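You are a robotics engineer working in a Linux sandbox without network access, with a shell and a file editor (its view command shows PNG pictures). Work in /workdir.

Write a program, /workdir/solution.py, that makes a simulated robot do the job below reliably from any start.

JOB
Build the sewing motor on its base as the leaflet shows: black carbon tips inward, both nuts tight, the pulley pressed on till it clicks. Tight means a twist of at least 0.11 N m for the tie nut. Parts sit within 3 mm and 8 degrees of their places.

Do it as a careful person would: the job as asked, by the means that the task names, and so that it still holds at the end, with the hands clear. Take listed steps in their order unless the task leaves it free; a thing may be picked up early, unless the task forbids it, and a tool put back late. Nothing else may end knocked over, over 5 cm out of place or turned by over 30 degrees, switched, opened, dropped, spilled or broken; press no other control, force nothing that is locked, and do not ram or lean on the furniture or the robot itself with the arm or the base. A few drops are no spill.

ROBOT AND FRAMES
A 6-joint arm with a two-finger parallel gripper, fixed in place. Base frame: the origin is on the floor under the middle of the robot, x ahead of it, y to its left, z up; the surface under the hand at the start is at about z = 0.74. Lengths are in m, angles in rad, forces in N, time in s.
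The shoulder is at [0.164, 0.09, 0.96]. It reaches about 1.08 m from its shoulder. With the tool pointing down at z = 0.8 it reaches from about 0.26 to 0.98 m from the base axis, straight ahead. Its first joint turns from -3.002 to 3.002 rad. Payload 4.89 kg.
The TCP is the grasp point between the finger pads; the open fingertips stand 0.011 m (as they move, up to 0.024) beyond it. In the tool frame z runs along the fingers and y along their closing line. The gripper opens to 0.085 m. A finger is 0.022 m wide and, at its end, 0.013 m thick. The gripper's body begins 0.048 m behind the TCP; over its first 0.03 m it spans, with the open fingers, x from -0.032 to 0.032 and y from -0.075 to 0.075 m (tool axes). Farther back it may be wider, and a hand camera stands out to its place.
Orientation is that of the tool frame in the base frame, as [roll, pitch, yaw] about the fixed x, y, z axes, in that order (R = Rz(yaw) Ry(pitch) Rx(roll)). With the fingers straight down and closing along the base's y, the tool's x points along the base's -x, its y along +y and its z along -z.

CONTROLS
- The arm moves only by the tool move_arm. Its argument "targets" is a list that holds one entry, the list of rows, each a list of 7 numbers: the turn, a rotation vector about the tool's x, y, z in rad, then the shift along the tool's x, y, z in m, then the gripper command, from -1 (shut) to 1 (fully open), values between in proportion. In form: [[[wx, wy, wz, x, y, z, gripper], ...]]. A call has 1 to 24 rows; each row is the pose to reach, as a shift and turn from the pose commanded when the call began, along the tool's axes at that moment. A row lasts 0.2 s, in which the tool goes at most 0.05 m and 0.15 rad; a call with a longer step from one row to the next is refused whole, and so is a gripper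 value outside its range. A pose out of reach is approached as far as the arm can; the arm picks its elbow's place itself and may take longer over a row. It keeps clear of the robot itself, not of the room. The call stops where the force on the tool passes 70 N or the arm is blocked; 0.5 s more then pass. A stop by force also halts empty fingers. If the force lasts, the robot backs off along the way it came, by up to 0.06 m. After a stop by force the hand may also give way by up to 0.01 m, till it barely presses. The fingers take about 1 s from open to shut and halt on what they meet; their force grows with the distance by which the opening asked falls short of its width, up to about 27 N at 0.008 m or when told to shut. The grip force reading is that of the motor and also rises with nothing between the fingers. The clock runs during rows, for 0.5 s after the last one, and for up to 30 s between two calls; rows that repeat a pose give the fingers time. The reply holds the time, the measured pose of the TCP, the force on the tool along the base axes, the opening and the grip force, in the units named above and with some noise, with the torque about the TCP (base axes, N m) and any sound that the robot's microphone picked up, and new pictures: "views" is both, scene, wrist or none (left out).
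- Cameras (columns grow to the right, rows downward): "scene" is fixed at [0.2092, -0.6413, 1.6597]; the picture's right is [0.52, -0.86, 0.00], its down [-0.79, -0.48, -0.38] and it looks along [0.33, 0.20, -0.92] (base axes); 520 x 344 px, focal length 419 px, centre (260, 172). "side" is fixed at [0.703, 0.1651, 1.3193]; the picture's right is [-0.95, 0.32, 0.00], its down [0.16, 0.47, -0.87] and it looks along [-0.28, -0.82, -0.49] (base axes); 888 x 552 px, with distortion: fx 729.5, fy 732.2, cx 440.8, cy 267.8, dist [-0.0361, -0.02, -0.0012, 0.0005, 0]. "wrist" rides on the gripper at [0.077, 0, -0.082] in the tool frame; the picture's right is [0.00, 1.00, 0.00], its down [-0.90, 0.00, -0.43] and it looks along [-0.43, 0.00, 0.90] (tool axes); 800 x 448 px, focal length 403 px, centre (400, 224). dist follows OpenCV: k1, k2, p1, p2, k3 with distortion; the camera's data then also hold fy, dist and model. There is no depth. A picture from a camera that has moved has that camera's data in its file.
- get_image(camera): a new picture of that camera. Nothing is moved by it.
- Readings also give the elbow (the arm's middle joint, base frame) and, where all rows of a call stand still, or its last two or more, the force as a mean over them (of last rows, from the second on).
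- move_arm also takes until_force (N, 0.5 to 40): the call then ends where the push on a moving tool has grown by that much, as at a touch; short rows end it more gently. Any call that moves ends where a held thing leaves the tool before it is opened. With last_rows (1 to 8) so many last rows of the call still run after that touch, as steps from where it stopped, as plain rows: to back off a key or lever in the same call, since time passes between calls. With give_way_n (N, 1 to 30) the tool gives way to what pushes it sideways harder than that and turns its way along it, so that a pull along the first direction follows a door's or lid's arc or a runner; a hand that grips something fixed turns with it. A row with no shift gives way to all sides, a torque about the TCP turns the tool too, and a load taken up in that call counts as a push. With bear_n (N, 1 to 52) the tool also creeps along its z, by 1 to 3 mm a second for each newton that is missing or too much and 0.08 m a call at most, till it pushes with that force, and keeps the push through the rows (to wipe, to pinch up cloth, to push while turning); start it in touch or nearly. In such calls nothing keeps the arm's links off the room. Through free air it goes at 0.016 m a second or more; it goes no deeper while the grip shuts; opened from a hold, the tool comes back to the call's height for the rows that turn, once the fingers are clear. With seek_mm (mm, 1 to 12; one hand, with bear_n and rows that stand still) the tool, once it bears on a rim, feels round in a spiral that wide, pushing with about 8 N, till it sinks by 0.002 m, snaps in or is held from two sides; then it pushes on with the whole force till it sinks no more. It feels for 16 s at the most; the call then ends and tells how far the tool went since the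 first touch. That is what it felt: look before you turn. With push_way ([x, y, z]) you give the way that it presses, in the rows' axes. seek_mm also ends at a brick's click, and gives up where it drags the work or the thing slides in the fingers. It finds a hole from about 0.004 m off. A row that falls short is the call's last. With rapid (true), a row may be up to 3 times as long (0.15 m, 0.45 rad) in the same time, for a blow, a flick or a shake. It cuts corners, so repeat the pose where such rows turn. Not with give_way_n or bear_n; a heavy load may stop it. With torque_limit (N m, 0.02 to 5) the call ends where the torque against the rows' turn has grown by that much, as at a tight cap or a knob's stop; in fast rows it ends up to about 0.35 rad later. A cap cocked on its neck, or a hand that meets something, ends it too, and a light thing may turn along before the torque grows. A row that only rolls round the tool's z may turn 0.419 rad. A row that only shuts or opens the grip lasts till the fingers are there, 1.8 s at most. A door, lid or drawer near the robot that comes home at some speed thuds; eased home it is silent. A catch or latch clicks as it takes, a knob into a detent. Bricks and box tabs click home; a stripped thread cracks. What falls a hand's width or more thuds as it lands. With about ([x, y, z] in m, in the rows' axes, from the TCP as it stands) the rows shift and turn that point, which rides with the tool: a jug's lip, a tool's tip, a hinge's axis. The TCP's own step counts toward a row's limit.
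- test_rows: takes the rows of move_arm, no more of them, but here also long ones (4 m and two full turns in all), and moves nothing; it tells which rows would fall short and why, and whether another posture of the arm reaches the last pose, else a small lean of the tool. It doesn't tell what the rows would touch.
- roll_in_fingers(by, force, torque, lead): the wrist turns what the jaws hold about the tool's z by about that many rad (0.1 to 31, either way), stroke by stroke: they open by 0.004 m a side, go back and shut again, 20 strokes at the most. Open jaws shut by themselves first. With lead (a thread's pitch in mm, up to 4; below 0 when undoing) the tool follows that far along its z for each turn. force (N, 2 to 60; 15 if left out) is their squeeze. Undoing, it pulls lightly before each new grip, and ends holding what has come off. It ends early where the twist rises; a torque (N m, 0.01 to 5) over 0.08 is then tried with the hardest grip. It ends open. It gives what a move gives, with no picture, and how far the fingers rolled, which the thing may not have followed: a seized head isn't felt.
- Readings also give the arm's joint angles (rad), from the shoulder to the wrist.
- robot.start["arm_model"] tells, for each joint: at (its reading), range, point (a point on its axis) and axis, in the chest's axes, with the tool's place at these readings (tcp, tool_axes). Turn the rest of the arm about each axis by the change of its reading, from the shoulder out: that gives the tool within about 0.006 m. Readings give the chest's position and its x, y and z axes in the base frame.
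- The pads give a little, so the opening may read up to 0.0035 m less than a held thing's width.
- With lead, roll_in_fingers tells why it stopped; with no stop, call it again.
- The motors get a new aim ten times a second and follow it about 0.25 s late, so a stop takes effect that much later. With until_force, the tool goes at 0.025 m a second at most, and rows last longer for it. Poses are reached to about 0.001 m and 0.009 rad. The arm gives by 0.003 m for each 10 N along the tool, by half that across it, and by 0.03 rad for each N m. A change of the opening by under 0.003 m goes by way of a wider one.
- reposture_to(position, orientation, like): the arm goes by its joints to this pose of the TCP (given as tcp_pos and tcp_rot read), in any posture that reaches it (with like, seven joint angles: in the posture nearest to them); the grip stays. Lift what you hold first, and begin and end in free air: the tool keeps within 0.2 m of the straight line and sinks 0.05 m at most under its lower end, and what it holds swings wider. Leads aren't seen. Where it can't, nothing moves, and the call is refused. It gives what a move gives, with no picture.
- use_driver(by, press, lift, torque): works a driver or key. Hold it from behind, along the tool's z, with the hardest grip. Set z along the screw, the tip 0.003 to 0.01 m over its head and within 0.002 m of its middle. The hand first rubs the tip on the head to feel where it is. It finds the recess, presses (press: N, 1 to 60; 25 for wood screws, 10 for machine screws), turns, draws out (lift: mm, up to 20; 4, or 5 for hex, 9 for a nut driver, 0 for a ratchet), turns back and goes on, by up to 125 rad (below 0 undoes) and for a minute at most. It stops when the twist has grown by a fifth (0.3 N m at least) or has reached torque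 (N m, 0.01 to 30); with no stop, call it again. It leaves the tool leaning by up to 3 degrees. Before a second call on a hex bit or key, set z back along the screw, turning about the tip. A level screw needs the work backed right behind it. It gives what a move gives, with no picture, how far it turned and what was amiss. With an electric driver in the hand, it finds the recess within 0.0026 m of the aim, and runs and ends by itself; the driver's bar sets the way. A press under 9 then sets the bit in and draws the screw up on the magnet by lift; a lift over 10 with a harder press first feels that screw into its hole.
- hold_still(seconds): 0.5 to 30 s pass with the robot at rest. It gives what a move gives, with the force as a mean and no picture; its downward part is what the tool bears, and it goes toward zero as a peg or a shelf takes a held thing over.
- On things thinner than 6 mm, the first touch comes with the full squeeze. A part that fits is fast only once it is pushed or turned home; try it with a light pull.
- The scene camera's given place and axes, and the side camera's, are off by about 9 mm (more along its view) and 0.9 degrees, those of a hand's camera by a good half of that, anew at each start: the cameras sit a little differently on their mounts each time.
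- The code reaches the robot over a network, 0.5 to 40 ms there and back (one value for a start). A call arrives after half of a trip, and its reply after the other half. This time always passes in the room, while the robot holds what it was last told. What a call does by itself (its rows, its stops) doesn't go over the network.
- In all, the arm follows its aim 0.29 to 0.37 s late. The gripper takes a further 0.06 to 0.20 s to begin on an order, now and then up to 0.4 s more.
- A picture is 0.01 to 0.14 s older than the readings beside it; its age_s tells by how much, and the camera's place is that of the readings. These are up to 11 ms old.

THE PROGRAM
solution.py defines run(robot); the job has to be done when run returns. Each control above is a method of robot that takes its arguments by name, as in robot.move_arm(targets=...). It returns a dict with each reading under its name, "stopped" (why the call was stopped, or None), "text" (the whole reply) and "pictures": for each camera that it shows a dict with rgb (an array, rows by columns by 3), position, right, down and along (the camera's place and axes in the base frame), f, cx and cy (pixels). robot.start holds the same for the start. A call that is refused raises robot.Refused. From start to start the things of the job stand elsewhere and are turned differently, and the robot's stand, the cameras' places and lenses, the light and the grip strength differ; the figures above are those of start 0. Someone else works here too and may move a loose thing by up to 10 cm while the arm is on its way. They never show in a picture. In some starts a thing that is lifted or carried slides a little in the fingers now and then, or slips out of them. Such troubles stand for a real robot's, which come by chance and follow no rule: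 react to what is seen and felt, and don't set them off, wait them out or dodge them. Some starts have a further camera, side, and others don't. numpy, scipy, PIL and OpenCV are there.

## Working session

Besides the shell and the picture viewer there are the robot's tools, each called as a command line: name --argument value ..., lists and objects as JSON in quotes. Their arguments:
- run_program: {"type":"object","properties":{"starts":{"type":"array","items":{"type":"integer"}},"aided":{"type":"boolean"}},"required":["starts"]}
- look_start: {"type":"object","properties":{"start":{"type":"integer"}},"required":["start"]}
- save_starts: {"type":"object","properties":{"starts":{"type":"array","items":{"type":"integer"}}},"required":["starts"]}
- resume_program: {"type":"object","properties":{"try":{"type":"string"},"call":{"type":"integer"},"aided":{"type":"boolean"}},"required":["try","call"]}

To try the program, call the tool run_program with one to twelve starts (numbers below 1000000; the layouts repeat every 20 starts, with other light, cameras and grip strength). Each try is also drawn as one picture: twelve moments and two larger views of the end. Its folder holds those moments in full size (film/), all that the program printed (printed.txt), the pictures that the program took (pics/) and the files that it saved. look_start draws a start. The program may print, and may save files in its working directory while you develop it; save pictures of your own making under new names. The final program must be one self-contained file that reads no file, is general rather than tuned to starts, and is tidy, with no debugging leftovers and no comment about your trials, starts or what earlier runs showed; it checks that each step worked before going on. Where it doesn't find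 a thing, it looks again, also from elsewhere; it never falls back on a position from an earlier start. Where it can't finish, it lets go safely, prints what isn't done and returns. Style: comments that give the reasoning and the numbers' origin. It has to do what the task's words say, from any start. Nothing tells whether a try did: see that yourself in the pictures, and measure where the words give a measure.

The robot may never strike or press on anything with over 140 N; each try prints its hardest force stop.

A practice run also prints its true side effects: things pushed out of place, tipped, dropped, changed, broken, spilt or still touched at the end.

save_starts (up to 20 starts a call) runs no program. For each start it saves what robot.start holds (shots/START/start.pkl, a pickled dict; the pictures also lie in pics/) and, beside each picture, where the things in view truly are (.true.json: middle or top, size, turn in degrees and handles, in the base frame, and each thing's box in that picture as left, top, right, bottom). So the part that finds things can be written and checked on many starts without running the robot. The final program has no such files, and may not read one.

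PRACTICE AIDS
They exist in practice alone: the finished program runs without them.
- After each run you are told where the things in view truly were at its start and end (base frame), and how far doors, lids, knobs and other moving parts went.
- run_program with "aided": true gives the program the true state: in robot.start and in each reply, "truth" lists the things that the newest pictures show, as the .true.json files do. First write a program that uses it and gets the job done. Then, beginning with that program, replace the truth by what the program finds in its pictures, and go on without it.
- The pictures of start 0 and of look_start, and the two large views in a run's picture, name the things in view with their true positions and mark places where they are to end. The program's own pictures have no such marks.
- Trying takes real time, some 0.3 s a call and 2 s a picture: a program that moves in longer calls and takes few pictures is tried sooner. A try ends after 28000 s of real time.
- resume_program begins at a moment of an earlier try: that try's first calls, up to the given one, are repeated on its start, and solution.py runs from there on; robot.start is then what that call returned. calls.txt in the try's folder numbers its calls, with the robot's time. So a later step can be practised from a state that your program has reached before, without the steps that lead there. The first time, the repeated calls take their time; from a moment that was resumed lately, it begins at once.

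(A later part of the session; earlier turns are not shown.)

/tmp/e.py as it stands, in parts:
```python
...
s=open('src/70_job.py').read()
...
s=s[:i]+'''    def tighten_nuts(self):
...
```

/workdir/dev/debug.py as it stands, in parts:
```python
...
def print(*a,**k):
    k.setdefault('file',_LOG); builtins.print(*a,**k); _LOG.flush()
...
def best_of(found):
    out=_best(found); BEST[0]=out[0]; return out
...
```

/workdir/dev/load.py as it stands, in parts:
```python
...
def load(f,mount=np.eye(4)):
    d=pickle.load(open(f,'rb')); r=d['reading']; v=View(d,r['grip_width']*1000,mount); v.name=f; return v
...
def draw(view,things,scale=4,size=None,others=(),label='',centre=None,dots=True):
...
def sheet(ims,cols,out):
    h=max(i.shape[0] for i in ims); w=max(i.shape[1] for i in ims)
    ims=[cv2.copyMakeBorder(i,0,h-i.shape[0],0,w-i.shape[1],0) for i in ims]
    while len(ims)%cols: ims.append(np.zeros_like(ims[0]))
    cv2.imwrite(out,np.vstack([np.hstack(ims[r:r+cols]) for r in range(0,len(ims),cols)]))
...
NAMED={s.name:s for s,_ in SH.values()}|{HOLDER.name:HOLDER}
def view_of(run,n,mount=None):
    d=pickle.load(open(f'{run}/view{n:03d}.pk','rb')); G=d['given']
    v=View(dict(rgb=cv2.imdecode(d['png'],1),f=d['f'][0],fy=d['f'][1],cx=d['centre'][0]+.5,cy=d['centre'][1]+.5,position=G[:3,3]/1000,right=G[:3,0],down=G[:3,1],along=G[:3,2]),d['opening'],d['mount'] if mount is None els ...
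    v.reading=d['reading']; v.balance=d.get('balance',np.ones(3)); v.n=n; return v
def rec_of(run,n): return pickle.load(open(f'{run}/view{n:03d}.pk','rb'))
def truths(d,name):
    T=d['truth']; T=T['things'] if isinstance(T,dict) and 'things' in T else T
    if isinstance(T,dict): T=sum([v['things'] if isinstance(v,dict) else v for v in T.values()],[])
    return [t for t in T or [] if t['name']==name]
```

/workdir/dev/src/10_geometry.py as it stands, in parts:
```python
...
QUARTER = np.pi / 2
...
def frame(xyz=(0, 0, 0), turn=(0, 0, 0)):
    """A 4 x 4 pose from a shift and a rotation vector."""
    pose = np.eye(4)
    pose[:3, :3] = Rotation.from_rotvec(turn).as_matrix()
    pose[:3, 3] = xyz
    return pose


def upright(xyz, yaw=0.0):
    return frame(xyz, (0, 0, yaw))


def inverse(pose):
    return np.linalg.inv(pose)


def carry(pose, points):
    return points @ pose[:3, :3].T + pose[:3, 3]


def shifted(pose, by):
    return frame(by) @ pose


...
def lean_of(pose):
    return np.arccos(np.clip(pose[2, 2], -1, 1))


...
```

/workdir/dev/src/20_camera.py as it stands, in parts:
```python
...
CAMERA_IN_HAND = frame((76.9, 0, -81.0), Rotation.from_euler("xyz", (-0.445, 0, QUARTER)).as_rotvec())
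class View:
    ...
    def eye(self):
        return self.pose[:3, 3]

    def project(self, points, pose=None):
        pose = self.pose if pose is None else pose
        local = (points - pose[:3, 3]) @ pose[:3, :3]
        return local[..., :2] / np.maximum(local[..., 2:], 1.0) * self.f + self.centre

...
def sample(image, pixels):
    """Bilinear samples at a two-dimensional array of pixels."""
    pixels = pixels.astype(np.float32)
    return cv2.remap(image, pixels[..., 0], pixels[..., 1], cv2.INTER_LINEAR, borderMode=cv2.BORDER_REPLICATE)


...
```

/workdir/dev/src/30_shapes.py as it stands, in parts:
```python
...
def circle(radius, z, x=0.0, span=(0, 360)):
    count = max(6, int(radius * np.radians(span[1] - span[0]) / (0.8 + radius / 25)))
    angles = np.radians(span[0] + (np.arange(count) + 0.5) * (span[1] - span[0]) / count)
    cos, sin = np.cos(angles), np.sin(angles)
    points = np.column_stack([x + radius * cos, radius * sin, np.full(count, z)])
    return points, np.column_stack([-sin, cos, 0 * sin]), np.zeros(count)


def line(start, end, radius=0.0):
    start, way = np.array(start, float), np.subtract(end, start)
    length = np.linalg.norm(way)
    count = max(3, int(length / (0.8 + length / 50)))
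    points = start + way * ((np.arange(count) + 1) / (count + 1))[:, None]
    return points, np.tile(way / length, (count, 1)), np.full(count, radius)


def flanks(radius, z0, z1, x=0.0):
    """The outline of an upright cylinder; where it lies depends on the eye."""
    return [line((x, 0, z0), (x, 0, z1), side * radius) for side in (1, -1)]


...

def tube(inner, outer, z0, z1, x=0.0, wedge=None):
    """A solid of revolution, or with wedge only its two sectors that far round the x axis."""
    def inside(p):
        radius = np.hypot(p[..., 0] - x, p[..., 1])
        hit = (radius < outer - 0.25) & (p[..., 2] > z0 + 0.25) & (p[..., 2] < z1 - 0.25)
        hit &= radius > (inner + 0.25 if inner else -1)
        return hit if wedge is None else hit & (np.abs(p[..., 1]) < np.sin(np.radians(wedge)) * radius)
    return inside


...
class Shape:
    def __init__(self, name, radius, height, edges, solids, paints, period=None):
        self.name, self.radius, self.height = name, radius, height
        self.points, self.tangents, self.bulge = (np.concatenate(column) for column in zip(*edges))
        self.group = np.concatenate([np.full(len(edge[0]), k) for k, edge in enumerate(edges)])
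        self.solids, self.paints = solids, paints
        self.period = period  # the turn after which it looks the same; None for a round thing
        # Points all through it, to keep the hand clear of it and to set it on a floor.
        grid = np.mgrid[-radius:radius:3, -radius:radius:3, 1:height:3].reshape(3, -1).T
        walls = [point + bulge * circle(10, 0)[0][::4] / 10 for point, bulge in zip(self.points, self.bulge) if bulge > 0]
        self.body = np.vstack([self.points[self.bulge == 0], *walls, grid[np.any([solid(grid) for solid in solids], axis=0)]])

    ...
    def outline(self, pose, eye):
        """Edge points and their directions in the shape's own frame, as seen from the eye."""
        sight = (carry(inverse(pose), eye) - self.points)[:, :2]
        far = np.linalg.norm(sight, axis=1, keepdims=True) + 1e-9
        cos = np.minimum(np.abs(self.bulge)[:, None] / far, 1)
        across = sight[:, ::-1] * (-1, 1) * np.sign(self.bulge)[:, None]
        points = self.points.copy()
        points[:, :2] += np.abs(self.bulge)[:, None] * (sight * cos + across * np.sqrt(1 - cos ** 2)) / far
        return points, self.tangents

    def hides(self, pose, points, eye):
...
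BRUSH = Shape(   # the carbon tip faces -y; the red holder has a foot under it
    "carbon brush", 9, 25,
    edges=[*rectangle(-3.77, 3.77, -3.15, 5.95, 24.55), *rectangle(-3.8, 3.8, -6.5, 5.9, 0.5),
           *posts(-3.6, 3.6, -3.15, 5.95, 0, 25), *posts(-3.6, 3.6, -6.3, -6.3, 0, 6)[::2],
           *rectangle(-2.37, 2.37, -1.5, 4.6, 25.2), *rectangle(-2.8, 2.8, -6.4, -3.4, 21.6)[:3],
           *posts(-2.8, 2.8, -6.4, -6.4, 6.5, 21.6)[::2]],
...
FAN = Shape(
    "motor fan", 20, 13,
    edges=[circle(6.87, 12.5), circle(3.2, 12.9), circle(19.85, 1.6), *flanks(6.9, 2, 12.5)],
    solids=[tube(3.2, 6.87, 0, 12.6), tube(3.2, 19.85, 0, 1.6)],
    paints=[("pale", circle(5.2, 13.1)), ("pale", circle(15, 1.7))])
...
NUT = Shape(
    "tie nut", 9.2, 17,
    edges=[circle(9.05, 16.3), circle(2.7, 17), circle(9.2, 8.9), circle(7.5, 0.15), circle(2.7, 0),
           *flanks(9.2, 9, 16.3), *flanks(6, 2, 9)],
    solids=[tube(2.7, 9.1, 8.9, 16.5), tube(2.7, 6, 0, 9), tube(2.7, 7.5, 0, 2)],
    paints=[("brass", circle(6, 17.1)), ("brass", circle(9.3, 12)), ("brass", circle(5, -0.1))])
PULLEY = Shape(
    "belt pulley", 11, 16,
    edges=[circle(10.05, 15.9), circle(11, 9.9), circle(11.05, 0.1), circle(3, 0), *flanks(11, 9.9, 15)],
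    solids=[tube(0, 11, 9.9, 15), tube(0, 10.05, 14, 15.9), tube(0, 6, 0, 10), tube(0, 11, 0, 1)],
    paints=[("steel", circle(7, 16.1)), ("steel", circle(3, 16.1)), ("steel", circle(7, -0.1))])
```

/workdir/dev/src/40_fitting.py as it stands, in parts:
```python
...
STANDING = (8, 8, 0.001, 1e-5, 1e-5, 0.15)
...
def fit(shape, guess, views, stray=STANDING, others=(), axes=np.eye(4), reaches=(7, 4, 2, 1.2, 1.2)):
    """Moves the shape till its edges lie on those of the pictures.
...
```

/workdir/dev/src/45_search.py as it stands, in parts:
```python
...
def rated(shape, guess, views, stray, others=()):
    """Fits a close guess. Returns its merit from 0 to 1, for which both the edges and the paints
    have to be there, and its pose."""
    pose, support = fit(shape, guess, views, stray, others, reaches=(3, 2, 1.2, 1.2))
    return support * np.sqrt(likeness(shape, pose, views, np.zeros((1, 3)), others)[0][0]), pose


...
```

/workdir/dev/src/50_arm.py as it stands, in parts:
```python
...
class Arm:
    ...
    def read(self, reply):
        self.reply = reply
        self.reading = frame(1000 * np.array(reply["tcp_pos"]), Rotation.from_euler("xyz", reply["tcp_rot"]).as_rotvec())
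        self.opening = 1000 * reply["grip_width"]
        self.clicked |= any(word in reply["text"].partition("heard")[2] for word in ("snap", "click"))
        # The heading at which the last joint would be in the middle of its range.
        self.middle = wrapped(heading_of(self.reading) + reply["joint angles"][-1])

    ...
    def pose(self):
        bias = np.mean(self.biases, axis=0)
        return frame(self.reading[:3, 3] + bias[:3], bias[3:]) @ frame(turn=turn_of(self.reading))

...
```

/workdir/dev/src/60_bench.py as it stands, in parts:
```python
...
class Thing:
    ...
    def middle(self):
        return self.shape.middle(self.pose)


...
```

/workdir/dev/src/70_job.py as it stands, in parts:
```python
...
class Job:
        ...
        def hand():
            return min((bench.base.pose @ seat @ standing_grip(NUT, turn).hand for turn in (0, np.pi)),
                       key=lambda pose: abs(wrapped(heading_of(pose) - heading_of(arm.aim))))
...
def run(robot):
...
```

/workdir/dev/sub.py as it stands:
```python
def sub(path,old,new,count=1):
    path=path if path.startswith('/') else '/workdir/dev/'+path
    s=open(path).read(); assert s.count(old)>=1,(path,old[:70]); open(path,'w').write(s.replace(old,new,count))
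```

```bash
cd /workdir; cat dev/look.py dev/crop.py dev/load.py dev/t_spot.py; for k in 5 12 15 16; do echo "-- $k"; grep "!!\|spot\|move\|False\|measure" runs/016_start$k/log.txt | grep -v screw | cut -c1-130; done
```

```text
exec(open('dev/load.py').read())
# usage: look.py size overlay(0/1) run:noteIndexOrViewNo ...   shows the 3 views round each spot note whose middle view is n
size,ov=int(sys.argv[1]),int(sys.argv[2]); ims=[]
for a in sys.argv[3:]:
    run,ns=a.split(':'); run='runs/'+run; N=pickle.load(open(run+'/notes.pk','rb'))
    for n in map(int,ns.split(',')):
        _,th,label,_=[x for x in N if x[0]==n][-1]; s,p=NAMED[th[0][0]],th[0][1]
        for k in (n-1,n,n+1):
            v=view_of(run,k); im=draw(v,[(s,p)],size=size,label=f'{run[5:]} {k} {label}') if ov else draw(v,[(s,p)],size=size,label=f'{k}',dots=False); ims.append(im)
sheet(ims,6 if size<260 else 3,'v/a.png')
exec(open('dev/load.py').read())
# usage: crop.py cols scale x0,y0,x1,y1 run:n,n,n ...
cols,sc=int(sys.argv[1]),float(sys.argv[2]); x0,y0,x1,y1=map(int,sys.argv[3].split(',')); ims=[]
for a in sys.argv[4:]:
    run,ns=a.split(':')
    for n in map(int,ns.split(',')):
        v=view_of('runs/'+run,n); im=v.rgb[y0:y1,x0:x1][::-1,::-1,::-1]
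        im=cv2.resize((255*(im/255.)**0.65).astype(np.uint8),None,fx=sc,fy=sc,interpolation=cv2.INTER_CUBIC if sc>=1 else cv2.INTER_AREA)
        cv2.putText(im,f'{run} {n}',(2,14),0,0.5,(0,255,255),1); ims.append(im)
sheet(ims,cols,'v/a.png')
import glob,pickle,sys,time,json,os
for f in sorted(glob.glob('/workdir/dev/src/[1-4]*.py')): exec(compile(open(f).read(),f,'exec'))
np.set_printoptions(precision=2,suppress=True,linewidth=170)
def handof(r):
    return frame(1000*np.array(r['tcp_pos']),Rotation.from_euler('xyz',r['tcp_rot']).as_rotvec())
def load(f,mount=np.eye(4)):
    d=pickle.load(open(f,'rb')); r=d['reading']; v=View(d,r['grip_width']*1000,mount); v.name=f; return v
def mount_of(run):
    return np.load(run+'/mount.npy')
def draw(view,things,scale=4,size=None,others=(),label='',centre=None,dots=True):
    P=np.concatenate([view.project(carry(p,s.points)) for s,p in things]); lo=P.min(0)-10; hi=P.max(0)+10
    c=(lo+hi)/2 if centre is None else view.project(centre); half=max(hi-lo)/2; 
    if size: scale=size/2/half
    n=int(2*half*scale)
    A=np.array([[-scale,0,n/2+scale*c[0]],[0,-scale,n/2+scale*c[1]]])
    im=cv2.warpAffine(view.rgb[:,:,::-1],A,(n,n),flags=cv2.INTER_CUBIC); im=(255*(im/255.)**0.7).astype(np.uint8)
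    for s,p in things*dots:
        pts,_=s.outline(p,view.eye); W=carry(p,pts); ok=seen(view,W,[*things,*others])
        for q in view.project(W[ok])@A[:,:2].T+A[:,2]: cv2.circle(im,(int(q[0]*16),int(q[1]*16)),14,(0,255,0),-1,cv2.LINE_AA,4)
    cv2.putText(im,label,(2,14),0,0.5,(0,255,255),1)
    return im
def sheet(ims,cols,out):
    h=max(i.shape[0] for i in ims); w=max(i.shape[1] for i in ims)
    ims=[cv2.copyMakeBorder(i,0,h-i.shape[0],0,w-i.shape[1],0) for i in ims]
    while len(ims)%cols: ims.append(np.zeros_like(ims[0]))
    cv2.imwrite(out,np.vstack([np.hstack(ims[r:r+cols]) for r in range(0,len(ims),cols)]))
SH={'tray':(TRAY,'motor parts tray'),'base':(BASE,'motor base'),'brush':(BRUSH,'carbon brush'),'ring':(RING,'field ring'),'arm':(ARMATURE,'armature'),'fan':(FAN,'motor fan'),'shell':(SHELL,'motor shell'),'cover':(COVER,'end cover'),'nut':(NUT,'tie nut'),'pulley':(PULLEY,'belt pulley')}
def truth_pose(T,key):
    t=T[SH[key][1]]; p=upright([t['centre'][0]*1000,t['centre'][1]*1000,739.8+(0 if key in('base','tray') else FELT)],np.radians(t['yaw']))
    return p

NAMED={s.name:s for s,_ in SH.values()}|{HOLDER.name:HOLDER}
def view_of(run,n,mount=None):
    d=pickle.load(open(f'{run}/view{n:03d}.pk','rb')); G=d['given']
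    v=View(dict(rgb=cv2.imdecode(d['png'],1),f=d['f'][0],fy=d['f'][1],cx=d['centre'][0]+.5,cy=d['centre'][1]+.5,position=G[:3,3]/1000,right=G[:3,0],down=G[:3,1],along=G[:3,2]),d['opening'],d['mount'] if mount is None else mount)
    v.reading=d['reading']; v.balance=d.get('balance',np.ones(3)); v.n=n; return v
def rec_of(run,n): return pickle.load(open(f'{run}/view{n:03d}.pk','rb'))
def truths(d,name):
    T=d['truth']; T=T['things'] if isinstance(T,dict) and 'things' in T else T
    if isinstance(T,dict): T=sum([v['things'] if isinstance(v,dict) else v for v in T.values()],[])
    return [t for t in T or [] if t['name']==name]
exec(open('dev/load.py').read())
for f in sorted(glob.glob('/workdir/dev/src/[5-7]*.py')): exec(compile(open(f).read(),f,'exec'))
class FakeArm:
    middle=-0.9; strain=Arm.strain
def bench_of(run,n):
    d=rec_of(run,n); b=Bench(FakeArm()); th=[(NAMED[a],p) for a,p in d['things']]
    b.base=Thing(*next(t for t in th if t[0] is BASE)); b.level=b.base.pose[2,3]
    tray=[p for s,p in th if s is TRAY]
    if not tray:
        T=truths(rec_of(run,5),'motor parts tray')[0]; p=upright((*(1000*np.array(T['centre'][:2])),b.level),np.radians(T['yaw'])); tray=[p@upright((0,0,0),np.pi*(p[:2,1]@p[:2,3]<0))]
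    b.tray=Thing(TRAY,tray[0]); b.holder=next((Thing(*t) for t in th if t[0] is HOLDER),None)
    b.loose=[Thing(*t) for t in th if t[0] not in (BASE,TRAY,HOLDER)]
    return b
if __name__=='__main__':
  for run,ns,shape,z in (('runs/013_start5',(77,78,79),NUT,750),('runs/013_start12',(30,31),RING,800)):
    b=bench_of(run,ns[0]); V=[view_of(run,n) for n in ns]; mid=V[0].on_level(V[0].centre[None],750,V[0].pose)[0]
    part=Thing(shape,upright(mid))
    if shape is RING: part=next(t for t in b.loose if t.shape is RING); mid=part.middle
    t=time.time(); m,p=b.spot(part,mid,150,V); print(m,shape.middle(p),np.degrees(lean_of(p)),time.time()-t); part.pose=p
    t=time.time(); g,q=Planner(b,part).move(); print(np.degrees(lean_of(q)),180-np.degrees(lean_of(p@g.hand)),g.width,carry(inverse(b.tray.pose),shape.middle(q)),time.time()-t)
    sheet([draw(v,[(shape,p)],size=300) for v in V],3,f'v/{shape.name[:3]}.png')
-- 5
430 !! insert Mishap: the motor shell does not go in | view 44 hand [ 592.6  -370.08  839.71] w 55.1
452 spot motor shell r150 views 45-47 merit 0.55 mid [ 414.89 -700.79  779.29] lean 0
466 spot motor shell r16 views 48-50 merit 0.57 mid [ 414.8  -700.76  779.29] lean 0
-- 12
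-- 15
273 !! go Mishap: stopped in row 10: the held thing left the tool; the commanded pose is now the measured one | view 46 hand [ 602
Starting the step afresh: stopped in row 10: the held thing left the tool; the commanded pose is now the measured one.
274 !! carry_to Mishap: the end cover has left the fingers | view 46 hand [ 602.36 -422.09  913.55] w 0.0
285 spot end cover r150 views 47-49 merit 0.73 mid [ 504.56 -515.86  755.75] lean 0
299 spot end cover r16 views 50-52 merit 0.79 mid [ 504.86 -515.8   755.75] lean 0
   measure belt pulley views [76] sup 0.05 moved [-0.49  1.16  0.  ] [-0.  0. -0.]
758 !! take Mishap: the belt pulley is not where it was | view 76 hand [ 354.86 -652.49  796.94] w 37.7
769 spot belt pulley r150 views 77-79 merit 0.71 mid [ 412.   -719.25  753.25] lean 0
782 spot belt pulley r16 views 80-82 merit 0.60 mid [ 412.03 -719.42  753.25] lean 0
-- 16
247 !! go Mishap: stopped in row 5: the held thing left the tool; the commanded pose is now the measured one | view 41 hand [ 422.
Starting the step afresh: stopped in row 5: the held thing left the tool; the commanded pose is now the measured one.
248 !! carry_to Mishap: the motor shell has left the fingers | view 41 hand [ 422.44 -705.23  944.45] w 0.0
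260 spot motor shell r150 views 42-44 merit 0.59 mid [ 432.8  -693.15  779.04] lean 0
274 spot motor shell r16 views 45-47 merit 0.64 mid [ 432.62 -693.35  779.04] lean 0
```

```bash
cd /workdir; sed -n '/take == motor shell/,/inspect motor shell/p' runs/016_start5/log.txt | cut -c1-125 | head -60; grep "ring" runs/016_start12/log.txt | cut -c1-130;  grep -A14 "== field" runs/016_start12/log.txt | cut -c1-130
```

```text
239 take == motor shell at [ 414.88 -700.5   745.29] w 55.8 F 31.4 view 41
256 feel [-0.11 -0.63 35.4 ] lean 0.1 yaw 0.3  
258 nudge [-0.34 -0.63 35.4 ] le F [0.4, 3.0, 2.8] M [0.15, 0.02, -0.03]
259 nudge [-0.34 -0.59 35.3 ] le F [-0.1, 0.8, 5.0] M [0.12, 0.14, -0.02]
261 nudge [-0.38 -0.63 35.3 ] le F [-2.1, 2.4, 2.8] M [0.13, 0.05, -0.01]
263 nudge [-0.34 -0.59 35.3 ] le F [0.4, 0.4, 5.4] M [0.15, 0.11, 0.01]
264 nudge [-0.34 -0.59 35.3 ] le F [-0.4, 0.3, 4.1] M [0.14, 0.08, -0.04]
266 nudge [-0.38 -0.63 35.3 ] le F [-2.8, 0.7, 3.0] M [0.1, 0.11, -0.03]
267 nudge [-0.47 -0.63 35.3 ] le F [0.5, 3.0, 3.3] M [0.14, 0.04, 0.01]
269 nudge [-0.43 -0.67 35.3 ] le F [-0.7, 0.9, 2.5] M [0.13, 0.07, -0.02]
270 nudge [-0.38 -0.63 35.3 ] le F [-3.5, 2.1, 3.3] M [0.09, 0.09, 0.01]
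272 nudge [-0.34 -0.72 35.3 ] le F [0.0, 0.3, 3.0] M [0.09, 0.06, 0.04]
274 nudge [-0.38 -0.58 35.3 ] le F [0.0, -0.2, 2.2] M [0.11, 0.09, -0.02]
275 nudge [-0.34 -0.73 35.3 ] le F [-1.8, 3.5, 3.4] M [0.13, 0.05, 0.02]
281 seek [-0.53 -0.21 35.51] lean 0.7 yaw 0.3 stopped in row 4: it sank and bears agai
282 feel [-0.57 -0.25 35.51] lean 0.6 yaw 0.3  
297 seek [ 0.82  0.68 35.41] lean 0.5 yaw -1.6 stopped in row 4: it sank and bears agai
298 feel [ 0.83  0.9  35.41] lean 0.5 yaw -1.6  
314 feel [-0.2   0.36 35.3 ] lean 0.1 yaw -0.1  
316 nudge [-0.38  0.01 35.1 ] le F [0.4, 0.4, 2.5] M [0.09, -0.12, 0.03]
317 nudge [-0.47 -0.13 35.11] le F [0.0, 3.3, 2.5] M [0.13, -0.1, 0.06]
319 nudge [-0.55  0.02 35.01] le F [3.3, -0.5, 2.6] M [0.08, -0.15, -0.01]
320 nudge [-0.64  0.02 35.  ] le F [0.5, -0.9, 2.8] M [0.03, -0.15, -0.02]
322 nudge [-0.69  0.06 35.  ] le F [1.3, 2.9, 2.6] M [0.06, -0.13, -0.01]
323 nudge [-0.64  0.02 35.  ] le F [0.9, 1.2, 4.8] M [0.13, -0.09, 0.05]
325 nudge [-0.73  0.06 35.  ] le F [4.2, 1.6, 1.6] M [0.06, -0.08, -0.01]
327 nudge [-0.77  0.02 35.  ] le F [-0.1, 1.2, 3.0] M [0.03, -0.09, 0.01]
328 nudge [-0.77  0.02 35.  ] le F [0.0, -0.1, 2.4] M [0.07, -0.09, 0.04]
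330 nudge [-0.68  0.15 35.  ] le F [3.3, -0.2, 4.6] M [0.08, -0.07, 0.01]
331 nudge [-0.77  0.02 35.  ] le F [1.5, -0.4, 3.4] M [0.06, -0.08, 0.04]
333 nudge [-0.54 -0.32 35.1 ] le F [-0.5, 2.8, 3.8] M [0.06, -0.01, 0.04]
339 seek [-0.54  0.76 35.39] lean 0.7 yaw -0.2 stopped in row 4: it sank and bears agai
340 feel [-0.45  0.8  35.29] lean 0.6 yaw -0.2  
357 seek [ 0.13 -0.25 35.3 ] lean 1.0 yaw 0.4 None
358 feel [ 0.12 -0.25 35.4 ] lean 1.0 yaw 0.4  
375 feel [-0.04 -0.55 35.19] lean 0.2 yaw 0.1  
376 nudge [-0.13 -0.65 35.19] le F [-0.7, 1.1, 2.5] M [-0.02, -0.04, 0.0]
378 nudge [-0.59  0.06 34.9 ] le F [0.3, -0.3, 3.2] M [0.07, -0.07, 0.01]
379 nudge [-0.59  0.06 34.9 ] le F [0.0, 0.6, 3.6] M [-0.05, 0.05, 0.01]
381 nudge [-0.59  0.06 34.9 ] le F [0.5, -0.4, 3.2] M [-0.04, 0.01, 0.01]
383 nudge [-0.63 -0.03 34.9 ] le F [0.6, 0.4, 3.4] M [-0.06, -0.01, 0.03]
384 nudge [-0.22  0.55 34.9 ] le F [-0.7, -1.6, 2.9] M [0.03, -0.01, -0.03]
386 nudge [-0.22  0.55 34.9 ] le F [0.3, -0.2, 3.2] M [0.07, -0.03, -0.03]
387 nudge [-0.58  0.29 34.9 ] le F [0.1, 1.3, 3.0] M [0.0, -0.01, 0.01]
389 nudge [-0.58  0.29 34.9 ] le F [0.1, -0.7, 2.6] M [0.02, -0.01, 0.0]
390 nudge [-0.58  0.29 34.9 ] le F [-0.3, -0.2, 3.0] M [0.05, 0.0, -0.02]
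392 nudge [-0.56 -0.61 35.  ] le F [-0.7, 1.2, 3.1] M [-0.01, 0.02, 0.01]
394 nudge [-0.6  -0.61 35.  ] le F [-0.1, 0.6, 2.5] M [-0.03, -0.04, 0.04]
411 seek [-1.06 -0.46 34.99] lean 0.2 yaw 1.6 None
412 feel [-1.21  0.37 35.09] lean 0.4 yaw 1.2  
429 seek [-1.89 -0.77 34.79] lean 1.3 yaw 2.0 None
430 feel [-1.84 -0.46 34.79] lean 1.3 yaw 2.0  
430 !! insert Mishap: the motor shell does not go in | view 44 hand [ 592.6  -370.08  839.71] w 55.1
Starting the step afresh: the motor shell does not go in.
437 feel [-312.95 -210.63   10.89] lean 0.3 yaw -67.9  
452 spot motor shell r150 views 45-47 merit 0.55 mid [ 414.89 -700.79  779.29] lean 0
466 spot motor shell r16 views 48-50 merit 0.57 mid [ 414.8  -700.76  779.29] lean 0
466 find motor shell [ 414.8  -700.76  745.29] lean 0 view 50
478 take == motor shell at [ 414.82 -700.96  745.29] w 55.6 F 30.7 view 52
498 feel [ 1.06 -0.12 30.1 ] lean 0.1 yaw 179.8  
144 take == field ring at [ 546.28 -580.3   745.52] w 44.1 F 21.0 view 24
187 inspect field ring True 0.62 [-1.41 -0.16 49.32] lean 3.3 yaw 0.1 view 28
144 take == field ring at [ 546.28 -580.3   745.52] w 44.1 F 21.0 view 24
157 feel [-1.07 -0.35 52.39] lean 0.2 yaw 179.8  
159 nudge [-0.39 -0.56 50.69] le F [1.9, 1.1, 1.1] M [0.01, 0.02, 0.02]
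161 nudge [-0.39 -0.56 50.59] le F [1.0, -0.1, 2.7] M [-0.01, -0.02, -0.02]
162 nudge [-0.39 -0.56 50.59] le F [0.1, -0.3, -0.4] M [0.0, 0.01, -0.02]
164 nudge [-0.39 -0.56 50.59] le F [-0.1, -0.1, 2.4] M [0.03, -0.01, -0.02]
166 nudge [-0.39 -0.56 50.59] le F [0.6, 0.2, 3.0] M [0.0, 0.03, -0.03]
168 nudge [ 0.03 -0.95 50.59] le F [-0.8, 1.1, 2.4] M [0.0, -0.02, 0.03]
169 nudge [-0.03 -1.01 50.59] le F [-0.3, -0.1, 2.3] M [0.01, -0.01, -0.01]
171 nudge [-0.34 -0.56 50.59] le F [2.0, -1.0, 3.5] M [0.01, -0.04, 0.01]
172 nudge [-0.38 -0.62 50.49] le F [1.5, 3.1, 3.3] M [0.0, -0.02, -0.01]
174 nudge [-0.39 -0.56 50.59] le F [0.5, -0.4, 0.1] M [0.02, -0.02, -0.01]
176 nudge [-0.39 -0.56 50.59] le F [0.0, 1.2, 3.4] M [0.04, -0.01, 0.01]
177 nudge [-0.3  -0.6  50.59] le F [-0.6, -0.4, 2.6] M [-0.02, 0.02, -0.05]
187 inspect field ring True 0.62 [-1.41 -0.16 49.32] lean 3.3 yaw 0.1 view 28
```

```bash
cd /workdir; cat > /tmp/a.py <<'EOF'
exec(open('dev/load.py').read())
ims=[]
def at(run,ns,name,shape,idx=0,near=None):
    for n in ns:
        d=rec_of(run,n); T=truths(d,name); v=view_of(run,n)
        if not T: print(run,n,'not seen'); continue
        t=min(T,key=lambda t:np.linalg.norm(np.array(t['centre'][:2])-near)) if near else T[0]
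        c=1000*np.array(t['centre']); print(run,n,c,t.get('size'),{k:t[k] for k in t if k not in('name','centre','size','box')})
        ims.append(draw(v,[(shape,upright(c-(0,0,shape.height/2)))],size=250,dots=False,label=f'{run[5:]} {n}'))
at('runs/016_start11',(70,71,72),'belt pulley',PULLEY)
at('runs/016_start3',(84,85,86),'tie nut',NUT,near=(.497,-.462))
at('runs/016_start0',(37,38,39),'motor fan',FAN)
at('runs/016_start3',(16,17,18),'carbon brush',BRUSH,near=(.48,-.42))
sheet(ims,6,'v/a.png')
EOF
python /tmp/a.py
```

```text
runs/016_start11 70 [ 371. -639.  757.] [0.022, 0.022, 0.016] {'yaw': 123.0, 'tilt': 88, 'foot_top_z': [0.743, 0.771]}
runs/016_start11 71 [ 371. -639.  757.] [0.022, 0.022, 0.016] {'yaw': 123.0, 'tilt': 88, 'foot_top_z': [0.743, 0.771]}
runs/016_start11 72 [ 371. -639.  757.] [0.022, 0.022, 0.016] {'yaw': 123.0, 'tilt': 88, 'foot_top_z': [0.743, 0.771]}
runs/016_start3 84 [ 497. -462.  759.] [0.018, 0.018, 0.017] {'yaw': -61.0, 'tilt': 0, 'foot_top_z': [0.751, 0.768]}
runs/016_start3 85 [ 497. -462.  759.] [0.018, 0.018, 0.017] {'yaw': -61.0, 'tilt': 0, 'foot_top_z': [0.751, 0.768]}
runs/016_start3 86 [ 497. -462.  759.] [0.018, 0.018, 0.017] {'yaw': -61.0, 'tilt': 0, 'foot_top_z': [0.751, 0.768]}
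runs/016_start0 37 [ 647. -435.  888.] [0.04, 0.04, 0.013] {'yaw': -32.0, 'tilt': 0, 'foot_top_z': [0.882, 0.895]}
runs/016_start0 38 [ 648. -435.  829.] [0.04, 0.04, 0.013] {'yaw': -32.0, 'tilt': 0, 'foot_top_z': [0.823, 0.836]}
runs/016_start0 39 [ 648. -435.  829.] [0.04, 0.04, 0.013] {'yaw': -32.0, 'tilt': 0, 'foot_top_z': [0.823, 0.836]}
runs/016_start3 16 [ 479. -424.  751.] [0.008, 0.013, 0.025] {'yaw': 39.0, 'tilt': 60, 'foot_top_z': [0.74, 0.762]}
runs/016_start3 17 [ 479. -424.  751.] [0.008, 0.013, 0.025] {'yaw': 39.0, 'tilt': 60, 'foot_top_z': [0.74, 0.762]}
runs/016_start3 18 [ 479. -424.  751.] [0.008, 0.013, 0.025] {'yaw': 39.0, 'tilt': 60, 'foot_top_z': [0.74, 0.762]}
```

View /workdir/v/a.png

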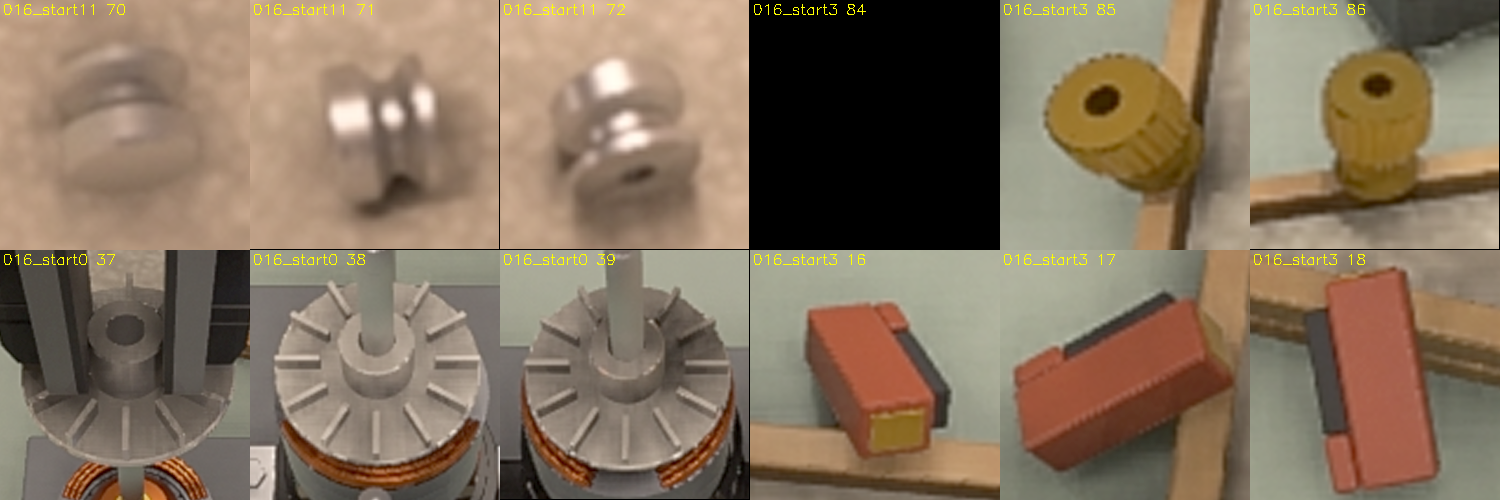

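```bash
cd /workdir; cat > /tmp/b.py <<'EOF'
exec(open('dev/load.py').read())
# slides: truth z of held part against the believed one, over all runs
for run in sorted(glob.glob('runs/016_start*')):
    out=[]
    for f in sorted(glob.glob(run+'/view*.pk')):
        d=pickle.load(open(f,'rb'))
        if not d['held']: continue
        name,ih=d['held']; s=NAMED[name]; hand=d['given']@inverse(CAMERA_IN_HAND); m=s.middle(hand@ih)
        T=truths(d,name)
        if not T: continue
        t=min(T,key=lambda t:np.linalg.norm(1000*np.array(t['centre'])-m)); e=1000*np.array(t['centre'])-m
        if abs(e[2])>1.6 or t.get('tilt',0)>1 or np.hypot(*e[:2])>2: out.append(f"{f[-6:-3]} {name.split()[-1]} {e} t{t.get('tilt')}")
    print(run[5:],out)
EOF
python /tmp/b.py
```

```text
016_start0 []
016_start1 []
016_start11 []
016_start12 []
016_start13 []
016_start15 []
016_start16 ['020 brush [-1.06 -0.57  1.63] t1', '060 nut [-0.22  0.32  1.73] t0']
016_start19 []
016_start2 []
016_start3 []
016_start5 ['042 shell [-0.05 -0.17 -5.43] t0', '043 shell [-0.48 -0.09 -5.02] t1', '044 shell [-0.54 -0.23 -4.82] t0']
016_start7 []
```

```bash
cd /workdir; cat > /tmp/b.py <<'EOF'
exec(open('dev/load.py').read())
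from collections import defaultdict
R=defaultdict(list)
for run in sorted(glob.glob('runs/016_start*'))+sorted(glob.glob('runs/013_start*')):
    for f in sorted(glob.glob(run+'/view*.pk')):
        d=pickle.load(open(f,'rb'))
        if not d['held'] or not d['truth']: continue
        name,ih=d['held']; s=NAMED[name]; hand=d['given']@inverse(CAMERA_IN_HAND); pose=hand@ih; m=s.middle(pose)
        T=truths(d,name)
        if not T or lean_of(pose)>0.1: continue
        t=min(T,key=lambda t:np.linalg.norm(1000*np.array(t['centre'])-m)); e=1000*np.array(t['centre'])-m
        if abs(e[2])>12: continue
        v=view_of(run,int(f[-6:-3]))
        for fake in (0,4):
            P=shifted(pose,(0,0,fake))
            found=[rated(s,shifted(P,(0,0,-k)),[v],(0.5,0.5,2,1e-5,1e-5,1e-5)) for k in (0,2.5,5,7.5,10)]
            mm,p=best_of(found); R[name,fake].append((p[2,3]-pose[2,3]-e[2],mm,found[0][0],e[2]))
for k,a in R.items():
    a=np.array(a); print(k,len(a),'err',np.percentile(a[:,0],[0,10,50,90,100]),'merit',np.percentile(a[:,1],[0,50]),'gain',np.percentile(a[:,1]-a[:,2],[0,10,50,90,100]))
EOF
python /tmp/b.py
```

```text
('carbon brush', 0) 119 err [-1.98 -1.45 -0.77 -0.1   1.26] merit [0.32 0.6 ] gain [0.   0.   0.   0.   0.01]
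('carbon brush', 4) 119 err [-1.96 -1.43 -0.76 -0.01  1.16] merit [0.32 0.6 ] gain [0.09 0.15 0.23 0.35 0.41]
('field ring', 0) 56 err [-3.04 -2.22 -1.21 -0.37 -0.11] merit [0.35 0.49] gain [0.   0.   0.   0.01 0.25]
('field ring', 4) 56 err [-2.68 -2.32 -1.61 -0.67 -0.14] merit [0.35 0.49] gain [0.09 0.19 0.26 0.37 0.44]
('armature', 0) 56 err [-2.45 -1.82 -1.14  0.01  0.52] merit [0.49 0.66] gain [0.   0.   0.   0.03 0.24]
('armature', 4) 56 err [-2.71 -1.82 -1.03  0.09  0.6 ] merit [0.49 0.66] gain [0.08 0.15 0.2  0.24 0.33]
('motor fan', 0) 28 err [-11.72  -1.48  -0.54   0.77   0.91] merit [0.04 0.16] gain [0.   0.   0.   0.   0.03]
('motor fan', 4) 28 err [-2.07 -1.35 -0.57  0.7   3.51] merit [0.04 0.16] gain [0.   0.02 0.07 0.14 0.23]
('motor shell', 0) 30 err [-1.45 -1.27 -0.79  0.07  0.53] merit [0.48 0.63] gain [0.   0.   0.   0.03 0.39]
('motor shell', 4) 30 err [-1.47 -1.27 -0.79  0.07  0.53] merit [0.48 0.63] gain [0.19 0.23 0.31 0.38 0.43]
('end cover', 0) 28 err [-1.74 -1.49 -0.79  0.17  0.52] merit [0.74 0.86] gain [0.   0.   0.   0.   0.52]
('end cover', 4) 28 err [-1.71 -1.47 -0.79  0.19  0.53] merit [0.74 0.86] gain [0.44 0.46 0.53 0.56 0.59]
('tie nut', 0) 51 err [-2.65 -1.82 -0.99 -0.56 -0.01] merit [0.47 0.6 ] gain [0.   0.   0.   0.   0.04]
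('tie nut', 4) 51 err [-2.39 -1.81 -1.11 -0.52  0.09] merit [0.47 0.6 ] gain [0.   0.22 0.34 0.41 0.48]
('belt pulley', 0) 23 err [-1.28 -1.15 -0.62  0.11  0.7 ] merit [0.33 0.75] gain [0. 0. 0. 0. 0.]
('belt pulley', 4) 23 err [-1.23 -1.11 -0.63  0.24  0.81] merit [0.33 0.75] gain [0.16 0.19 0.34 0.43 0.47]
```

```bash
cd /workdir; cat > /tmp/c.py <<'EOF'
exec(open('dev/load.py').read())
def hsv(v,P):
    px=sample((v.rgb*v.balance).astype(np.float32),v.project(P)[None]); h=cv2.cvtColor(np.minimum(px/255,1).astype(np.float32),cv2.COLOR_RGB2HSV)[0]; h[:,0]=(h[:,0]+60)%360-60
    return h
f=lambda h:'%4.0f %.2f-%.2f %.2f-%.2f'%(np.median(h[:,0]),*np.percentile(h[:,1],[20,80]),*np.percentile(h[:,2],[20,80]))
print('           felt                     fan                    pulley top              fan seated            bench')
for run in sorted(glob.glob('runs/016_start*')):
    d=rec_of(run,12); th={a:p for a,p in d['things']}; V=[view_of(run,n) for n in (4,5,6)]
    for v in V: v.pose=v.given@d['mount']
    felt=carry(th['parts tray'],np.array([(x,y,5.5) for x in range(-20,120,3) for y in (-55,-50,-45)],float))
    row=[f(np.vstack([hsv(v,felt) for v in V])),f(np.vstack([hsv(v,carry(th['motor fan'],np.vstack([circle(15,1.7)[0],circle(5.2,13)[0]]))) for v in V])),f(np.vstack([hsv(v,carry(th['belt pulley'],circle(6,16)[0])) for v in V]))]
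    n=[int(l.split()[-1]) for l in open(run+'/log.txt') if 'inspect motor fan' in l][0]; v=view_of(run,n); B=th['motor base']
    row+=[f(hsv(v,carry(B,circle(15,84)[0]))),f(hsv(v,carry(B,circle(95,0)[0])))]
    print(run[14:].ljust(3),' | '.join(row))
EOF
python /tmp/c.py
```

```text
           felt                     fan                    pulley top              fan seated            bench
0     35 0.27-0.29 0.47-0.56 |   36 0.19-0.24 0.52-0.74 |   34 0.13-0.18 0.44-0.92 |   35 0.18-0.23 0.25-0.43 |   83 0.14-0.15 0.48-0.56
1     30 0.29-0.31 0.65-0.89 |   30 0.11-0.25 0.76-1.00 |   30 0.03-0.20 0.77-1.00 |   28 0.22-0.25 0.46-0.63 |   56 0.15-0.16 0.64-0.74
11    40 0.16-0.19 0.52-0.61 |   43 0.06-0.11 0.59-0.82 |   47 0.02-0.11 0.52-0.92 |   33 0.12-0.16 0.43-0.57 |   95 0.09-0.11 0.57-0.71
12    32 0.26-0.28 0.69-0.86 |   33 0.10-0.22 0.79-1.00 |   47 0.06-0.17 0.72-1.00 |   29 0.22-0.24 0.47-0.69 |   61 0.13-0.14 0.66-0.80
13    39 0.22-0.24 0.56-0.64 |   40 0.15-0.18 0.59-0.89 |   39 0.09-0.13 0.54-0.96 |   36 0.18-0.21 0.33-0.42 |   84 0.13-0.14 0.52-0.64
15    35 0.24-0.27 0.57-0.63 |   34 0.18-0.20 0.57-0.87 |   31 0.13-0.15 0.50-0.94 |   32 0.20-0.22 0.32-0.57 |   70 0.13-0.14 0.57-0.71
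16    36 0.25-0.27 0.60-0.78 |   38 0.11-0.21 0.68-0.99 |   37 0.02-0.14 0.63-1.00 |   34 0.20-0.24 0.43-0.63 |   70 0.14-0.15 0.74-0.88
19    33 0.24-0.26 0.63-0.78 |   33 0.09-0.19 0.73-1.00 |   27 0.00-0.14 0.64-1.00 |   30 0.20-0.22 0.35-0.59 |   69 0.12-0.13 0.66-0.81
2     33 0.25-0.28 0.54-0.68 |   32 0.19-0.22 0.61-0.94 |   30 0.11-0.16 0.55-1.00 |   31 0.19-0.22 0.32-0.56 |   72 0.12-0.14 0.59-0.73
3     36 0.24-0.27 0.60-0.66 |   36 0.17-0.20 0.62-0.91 |   36 0.06-0.15 0.56-0.95 |   33 0.18-0.22 0.34-0.46 |   82 0.11-0.13 0.56-0.67
5     31 0.26-0.28 0.54-0.65 |   29 0.17-0.22 0.57-0.89 |   25 0.10-0.17 0.55-0.88 |   26 0.20-0.23 0.42-0.64 |   62 0.11-0.12 0.57-0.69
7     33 0.26-0.28 0.70-0.81 |   34 0.14-0.23 0.75-1.00 |   40 0.03-0.15 0.70-1.00 |   32 0.20-0.24 0.40-0.57 |   68 0.14-0.15 0.64-0.74
```

```bash
cd /workdir/dev && cat > /tmp/e.py <<'EOF'
exec(open('/workdir/dev/sub.py').read())
sub('src/30_shapes.py','''def flanks(radius, z0, z1, x=0.0):
    """The outline of an upright cylinder; where it lies depends on the eye."""
    return [line((x, 0, z0), (x, 0, z1), side * radius) for side in (1, -1)]
''','''def flanks(radius, z0, z1, x=0.0, slope=0.0):
    """The outline of an upright cylinder, or of a cone that widens by the slope. It is kept as
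    points on the axis, each with the radius there, as its place depends on the eye."""
    points, tangents, _ = line((x, 0, z0), (x, 0, z1))
    return [(points, tangents + (slope, 0, 0), side * (radius + slope * (points[:, 2] - z0))) for side in (1, -1)]
''')
sub('src/30_shapes.py','def line(start, end, radius=0.0):','def line(start, end):')
sub('src/30_shapes.py','np.tile(way / length, (count, 1)), np.full(count, radius)','np.tile(way / length, (count, 1)), np.zeros(count)')
sub('src/30_shapes.py','''def tube(inner, outer, z0, z1, x=0.0, wedge=None):
    """A solid of revolution, or with wedge only its two sectors that far round the x axis."""
    def inside(p):
        radius = np.hypot(p[..., 0] - x, p[..., 1])
        hit = (radius < outer - 0.25) &''','''def tube(inner, outer, z0, z1, x=0.0, slope=0.0, wedge=None):
    """A solid of revolution, or with wedge only its two sectors that far round the x axis."""
    def inside(p):
        radius = np.hypot(p[..., 0] - x, p[..., 1])
        hit = (radius < outer + slope * (p[..., 2] - z0) - 0.25) &''')
sub('src/30_shapes.py','''        sight = (carry(inverse(pose), eye) - self.points)[:, :2]
        far = np.linalg.norm(sight, axis=1, keepdims=True) + 1e-9
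        cos = np.minimum(np.abs(self.bulge)[:, None] / far, 1)
        across = sight[:, ::-1] * (-1, 1) * np.sign(self.bulge)[:, None]
        points = self.points.copy()
        points[:, :2] += np.abs(self.bulge)[:, None] * (sight * cos + across * np.sqrt(1 - cos ** 2)) / far
        return points, self.tangents
''','''        points, tangents, flank = self.points.copy(), self.tangents.copy(), self.bulge != 0
        sight = carry(inverse(pose), eye) - points[flank]
        bulge, slope, far = self.bulge[flank], tangents[flank, 0], np.hypot(*sight.T[:2]) + 1e-9
        # The line of sight grazes a flank at this angle round the axis.
        angle = np.arctan2(sight[:, 1], sight[:, 0]) + np.sign(bulge) * np.arccos(
            np.clip((np.abs(bulge) + slope * sight[:, 2]) / far, -1, 1))
        outward = np.column_stack([np.cos(angle), np.sin(angle)])
        points[flank, :2] += np.abs(bulge)[:, None] * outward
        tangents[flank, :2] = slope[:, None] * outward
        return points, tangents
''')
sub('src/30_shapes.py','''        self.group = np.concatenate([np.full(len(edge[0]), k) for k, edge in enumerate(edges)])
''','')
EOF
python /tmp/e.py; cd ..; grep -n "group" dev/src/*.py | head; cat > /tmp/p.py <<'EOF'
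exec(open('dev/load.py').read())
def mk(f=1.5,g0=5,g1=6.4,t=9.9,r=6.2):
    s0=(r-11)/(g0-f); s1=(11-r)/(t-g1)
    return Shape("belt pulley", 11, 16,
    edges=[circle(10.05, 15.9), circle(11, t), circle(11.05, 0.1), circle(11,f), circle(3, 0), *flanks(11, t, 15), *flanks(11,f,g0,slope=s0), *flanks(r,g1,t,slope=s1)],
    solids=[tube(0, 11, t, 15), tube(0, 10.05, 14, 15.9), tube(0, r, 0, 10), tube(0, 11, 0, f), tube(0,11,f,g0,slope=s0), tube(0,r,g1,t,slope=s1)],
    paints=[("steel", circle(7, 16.1)), ("steel", circle(3, 16.1)), ("steel", circle(7, -0.1)),("steel",circle(11.1,12.5))])
P=mk(); ims=[]
for run,ns,mid in (('runs/015_start3',(13,14,15),(338,-613,756.2)),('runs/016_start11',(70,71,72),(371,-639,756))):
    V=[view_of(run,n) for n in ns]; res=[]
    for yaw in np.radians(np.arange(0,360,10)):
        p=upright((0,0,0),yaw)@frame(turn=(0,QUARTER,0)); p=shifted(p,mid-P.middle(p))
        res.append(rated(P,p,V,STANDING))
    print(np.array([m for m,_ in res])); m,p=best_of(res); print(m,P.middle(p),fit(P,p,V,reaches=(1.2,))[1])
    ims+=[draw(v,[(P,p)],size=400) for v in V]
sheet(ims,3,'v/a.png')
EOF
python /tmp/p.py
```

```text
[0.09 0.12 0.13 0.13 0.13 0.13 0.11 0.09 0.08 0.09 0.09 0.1  0.11 0.09 0.09 0.1  0.1  0.1  0.1  0.1  0.15 0.28 0.28 0.28 0.13 0.09 0.09 0.09 0.09 0.1  0.1  0.1  0.1
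 0.1  0.09 0.09]
0.2826520529822885 [ 338.55 -613.2   756.2 ] 0.4581882956059782
[0.12 0.13 0.19 0.27 0.3  0.3  0.2  0.12 0.13 0.13 0.14 0.14 0.13 0.13 0.13 0.12 0.12 0.11 0.12 0.12 0.14 0.16 0.15 0.19 0.15 0.15 0.14 0.12 0.13 0.12 0.12 0.12 0.14
 0.15 0.15 0.14]
0.30096352330072185 [ 369.94 -639.23  756.  ] 0.3557566960673059
```

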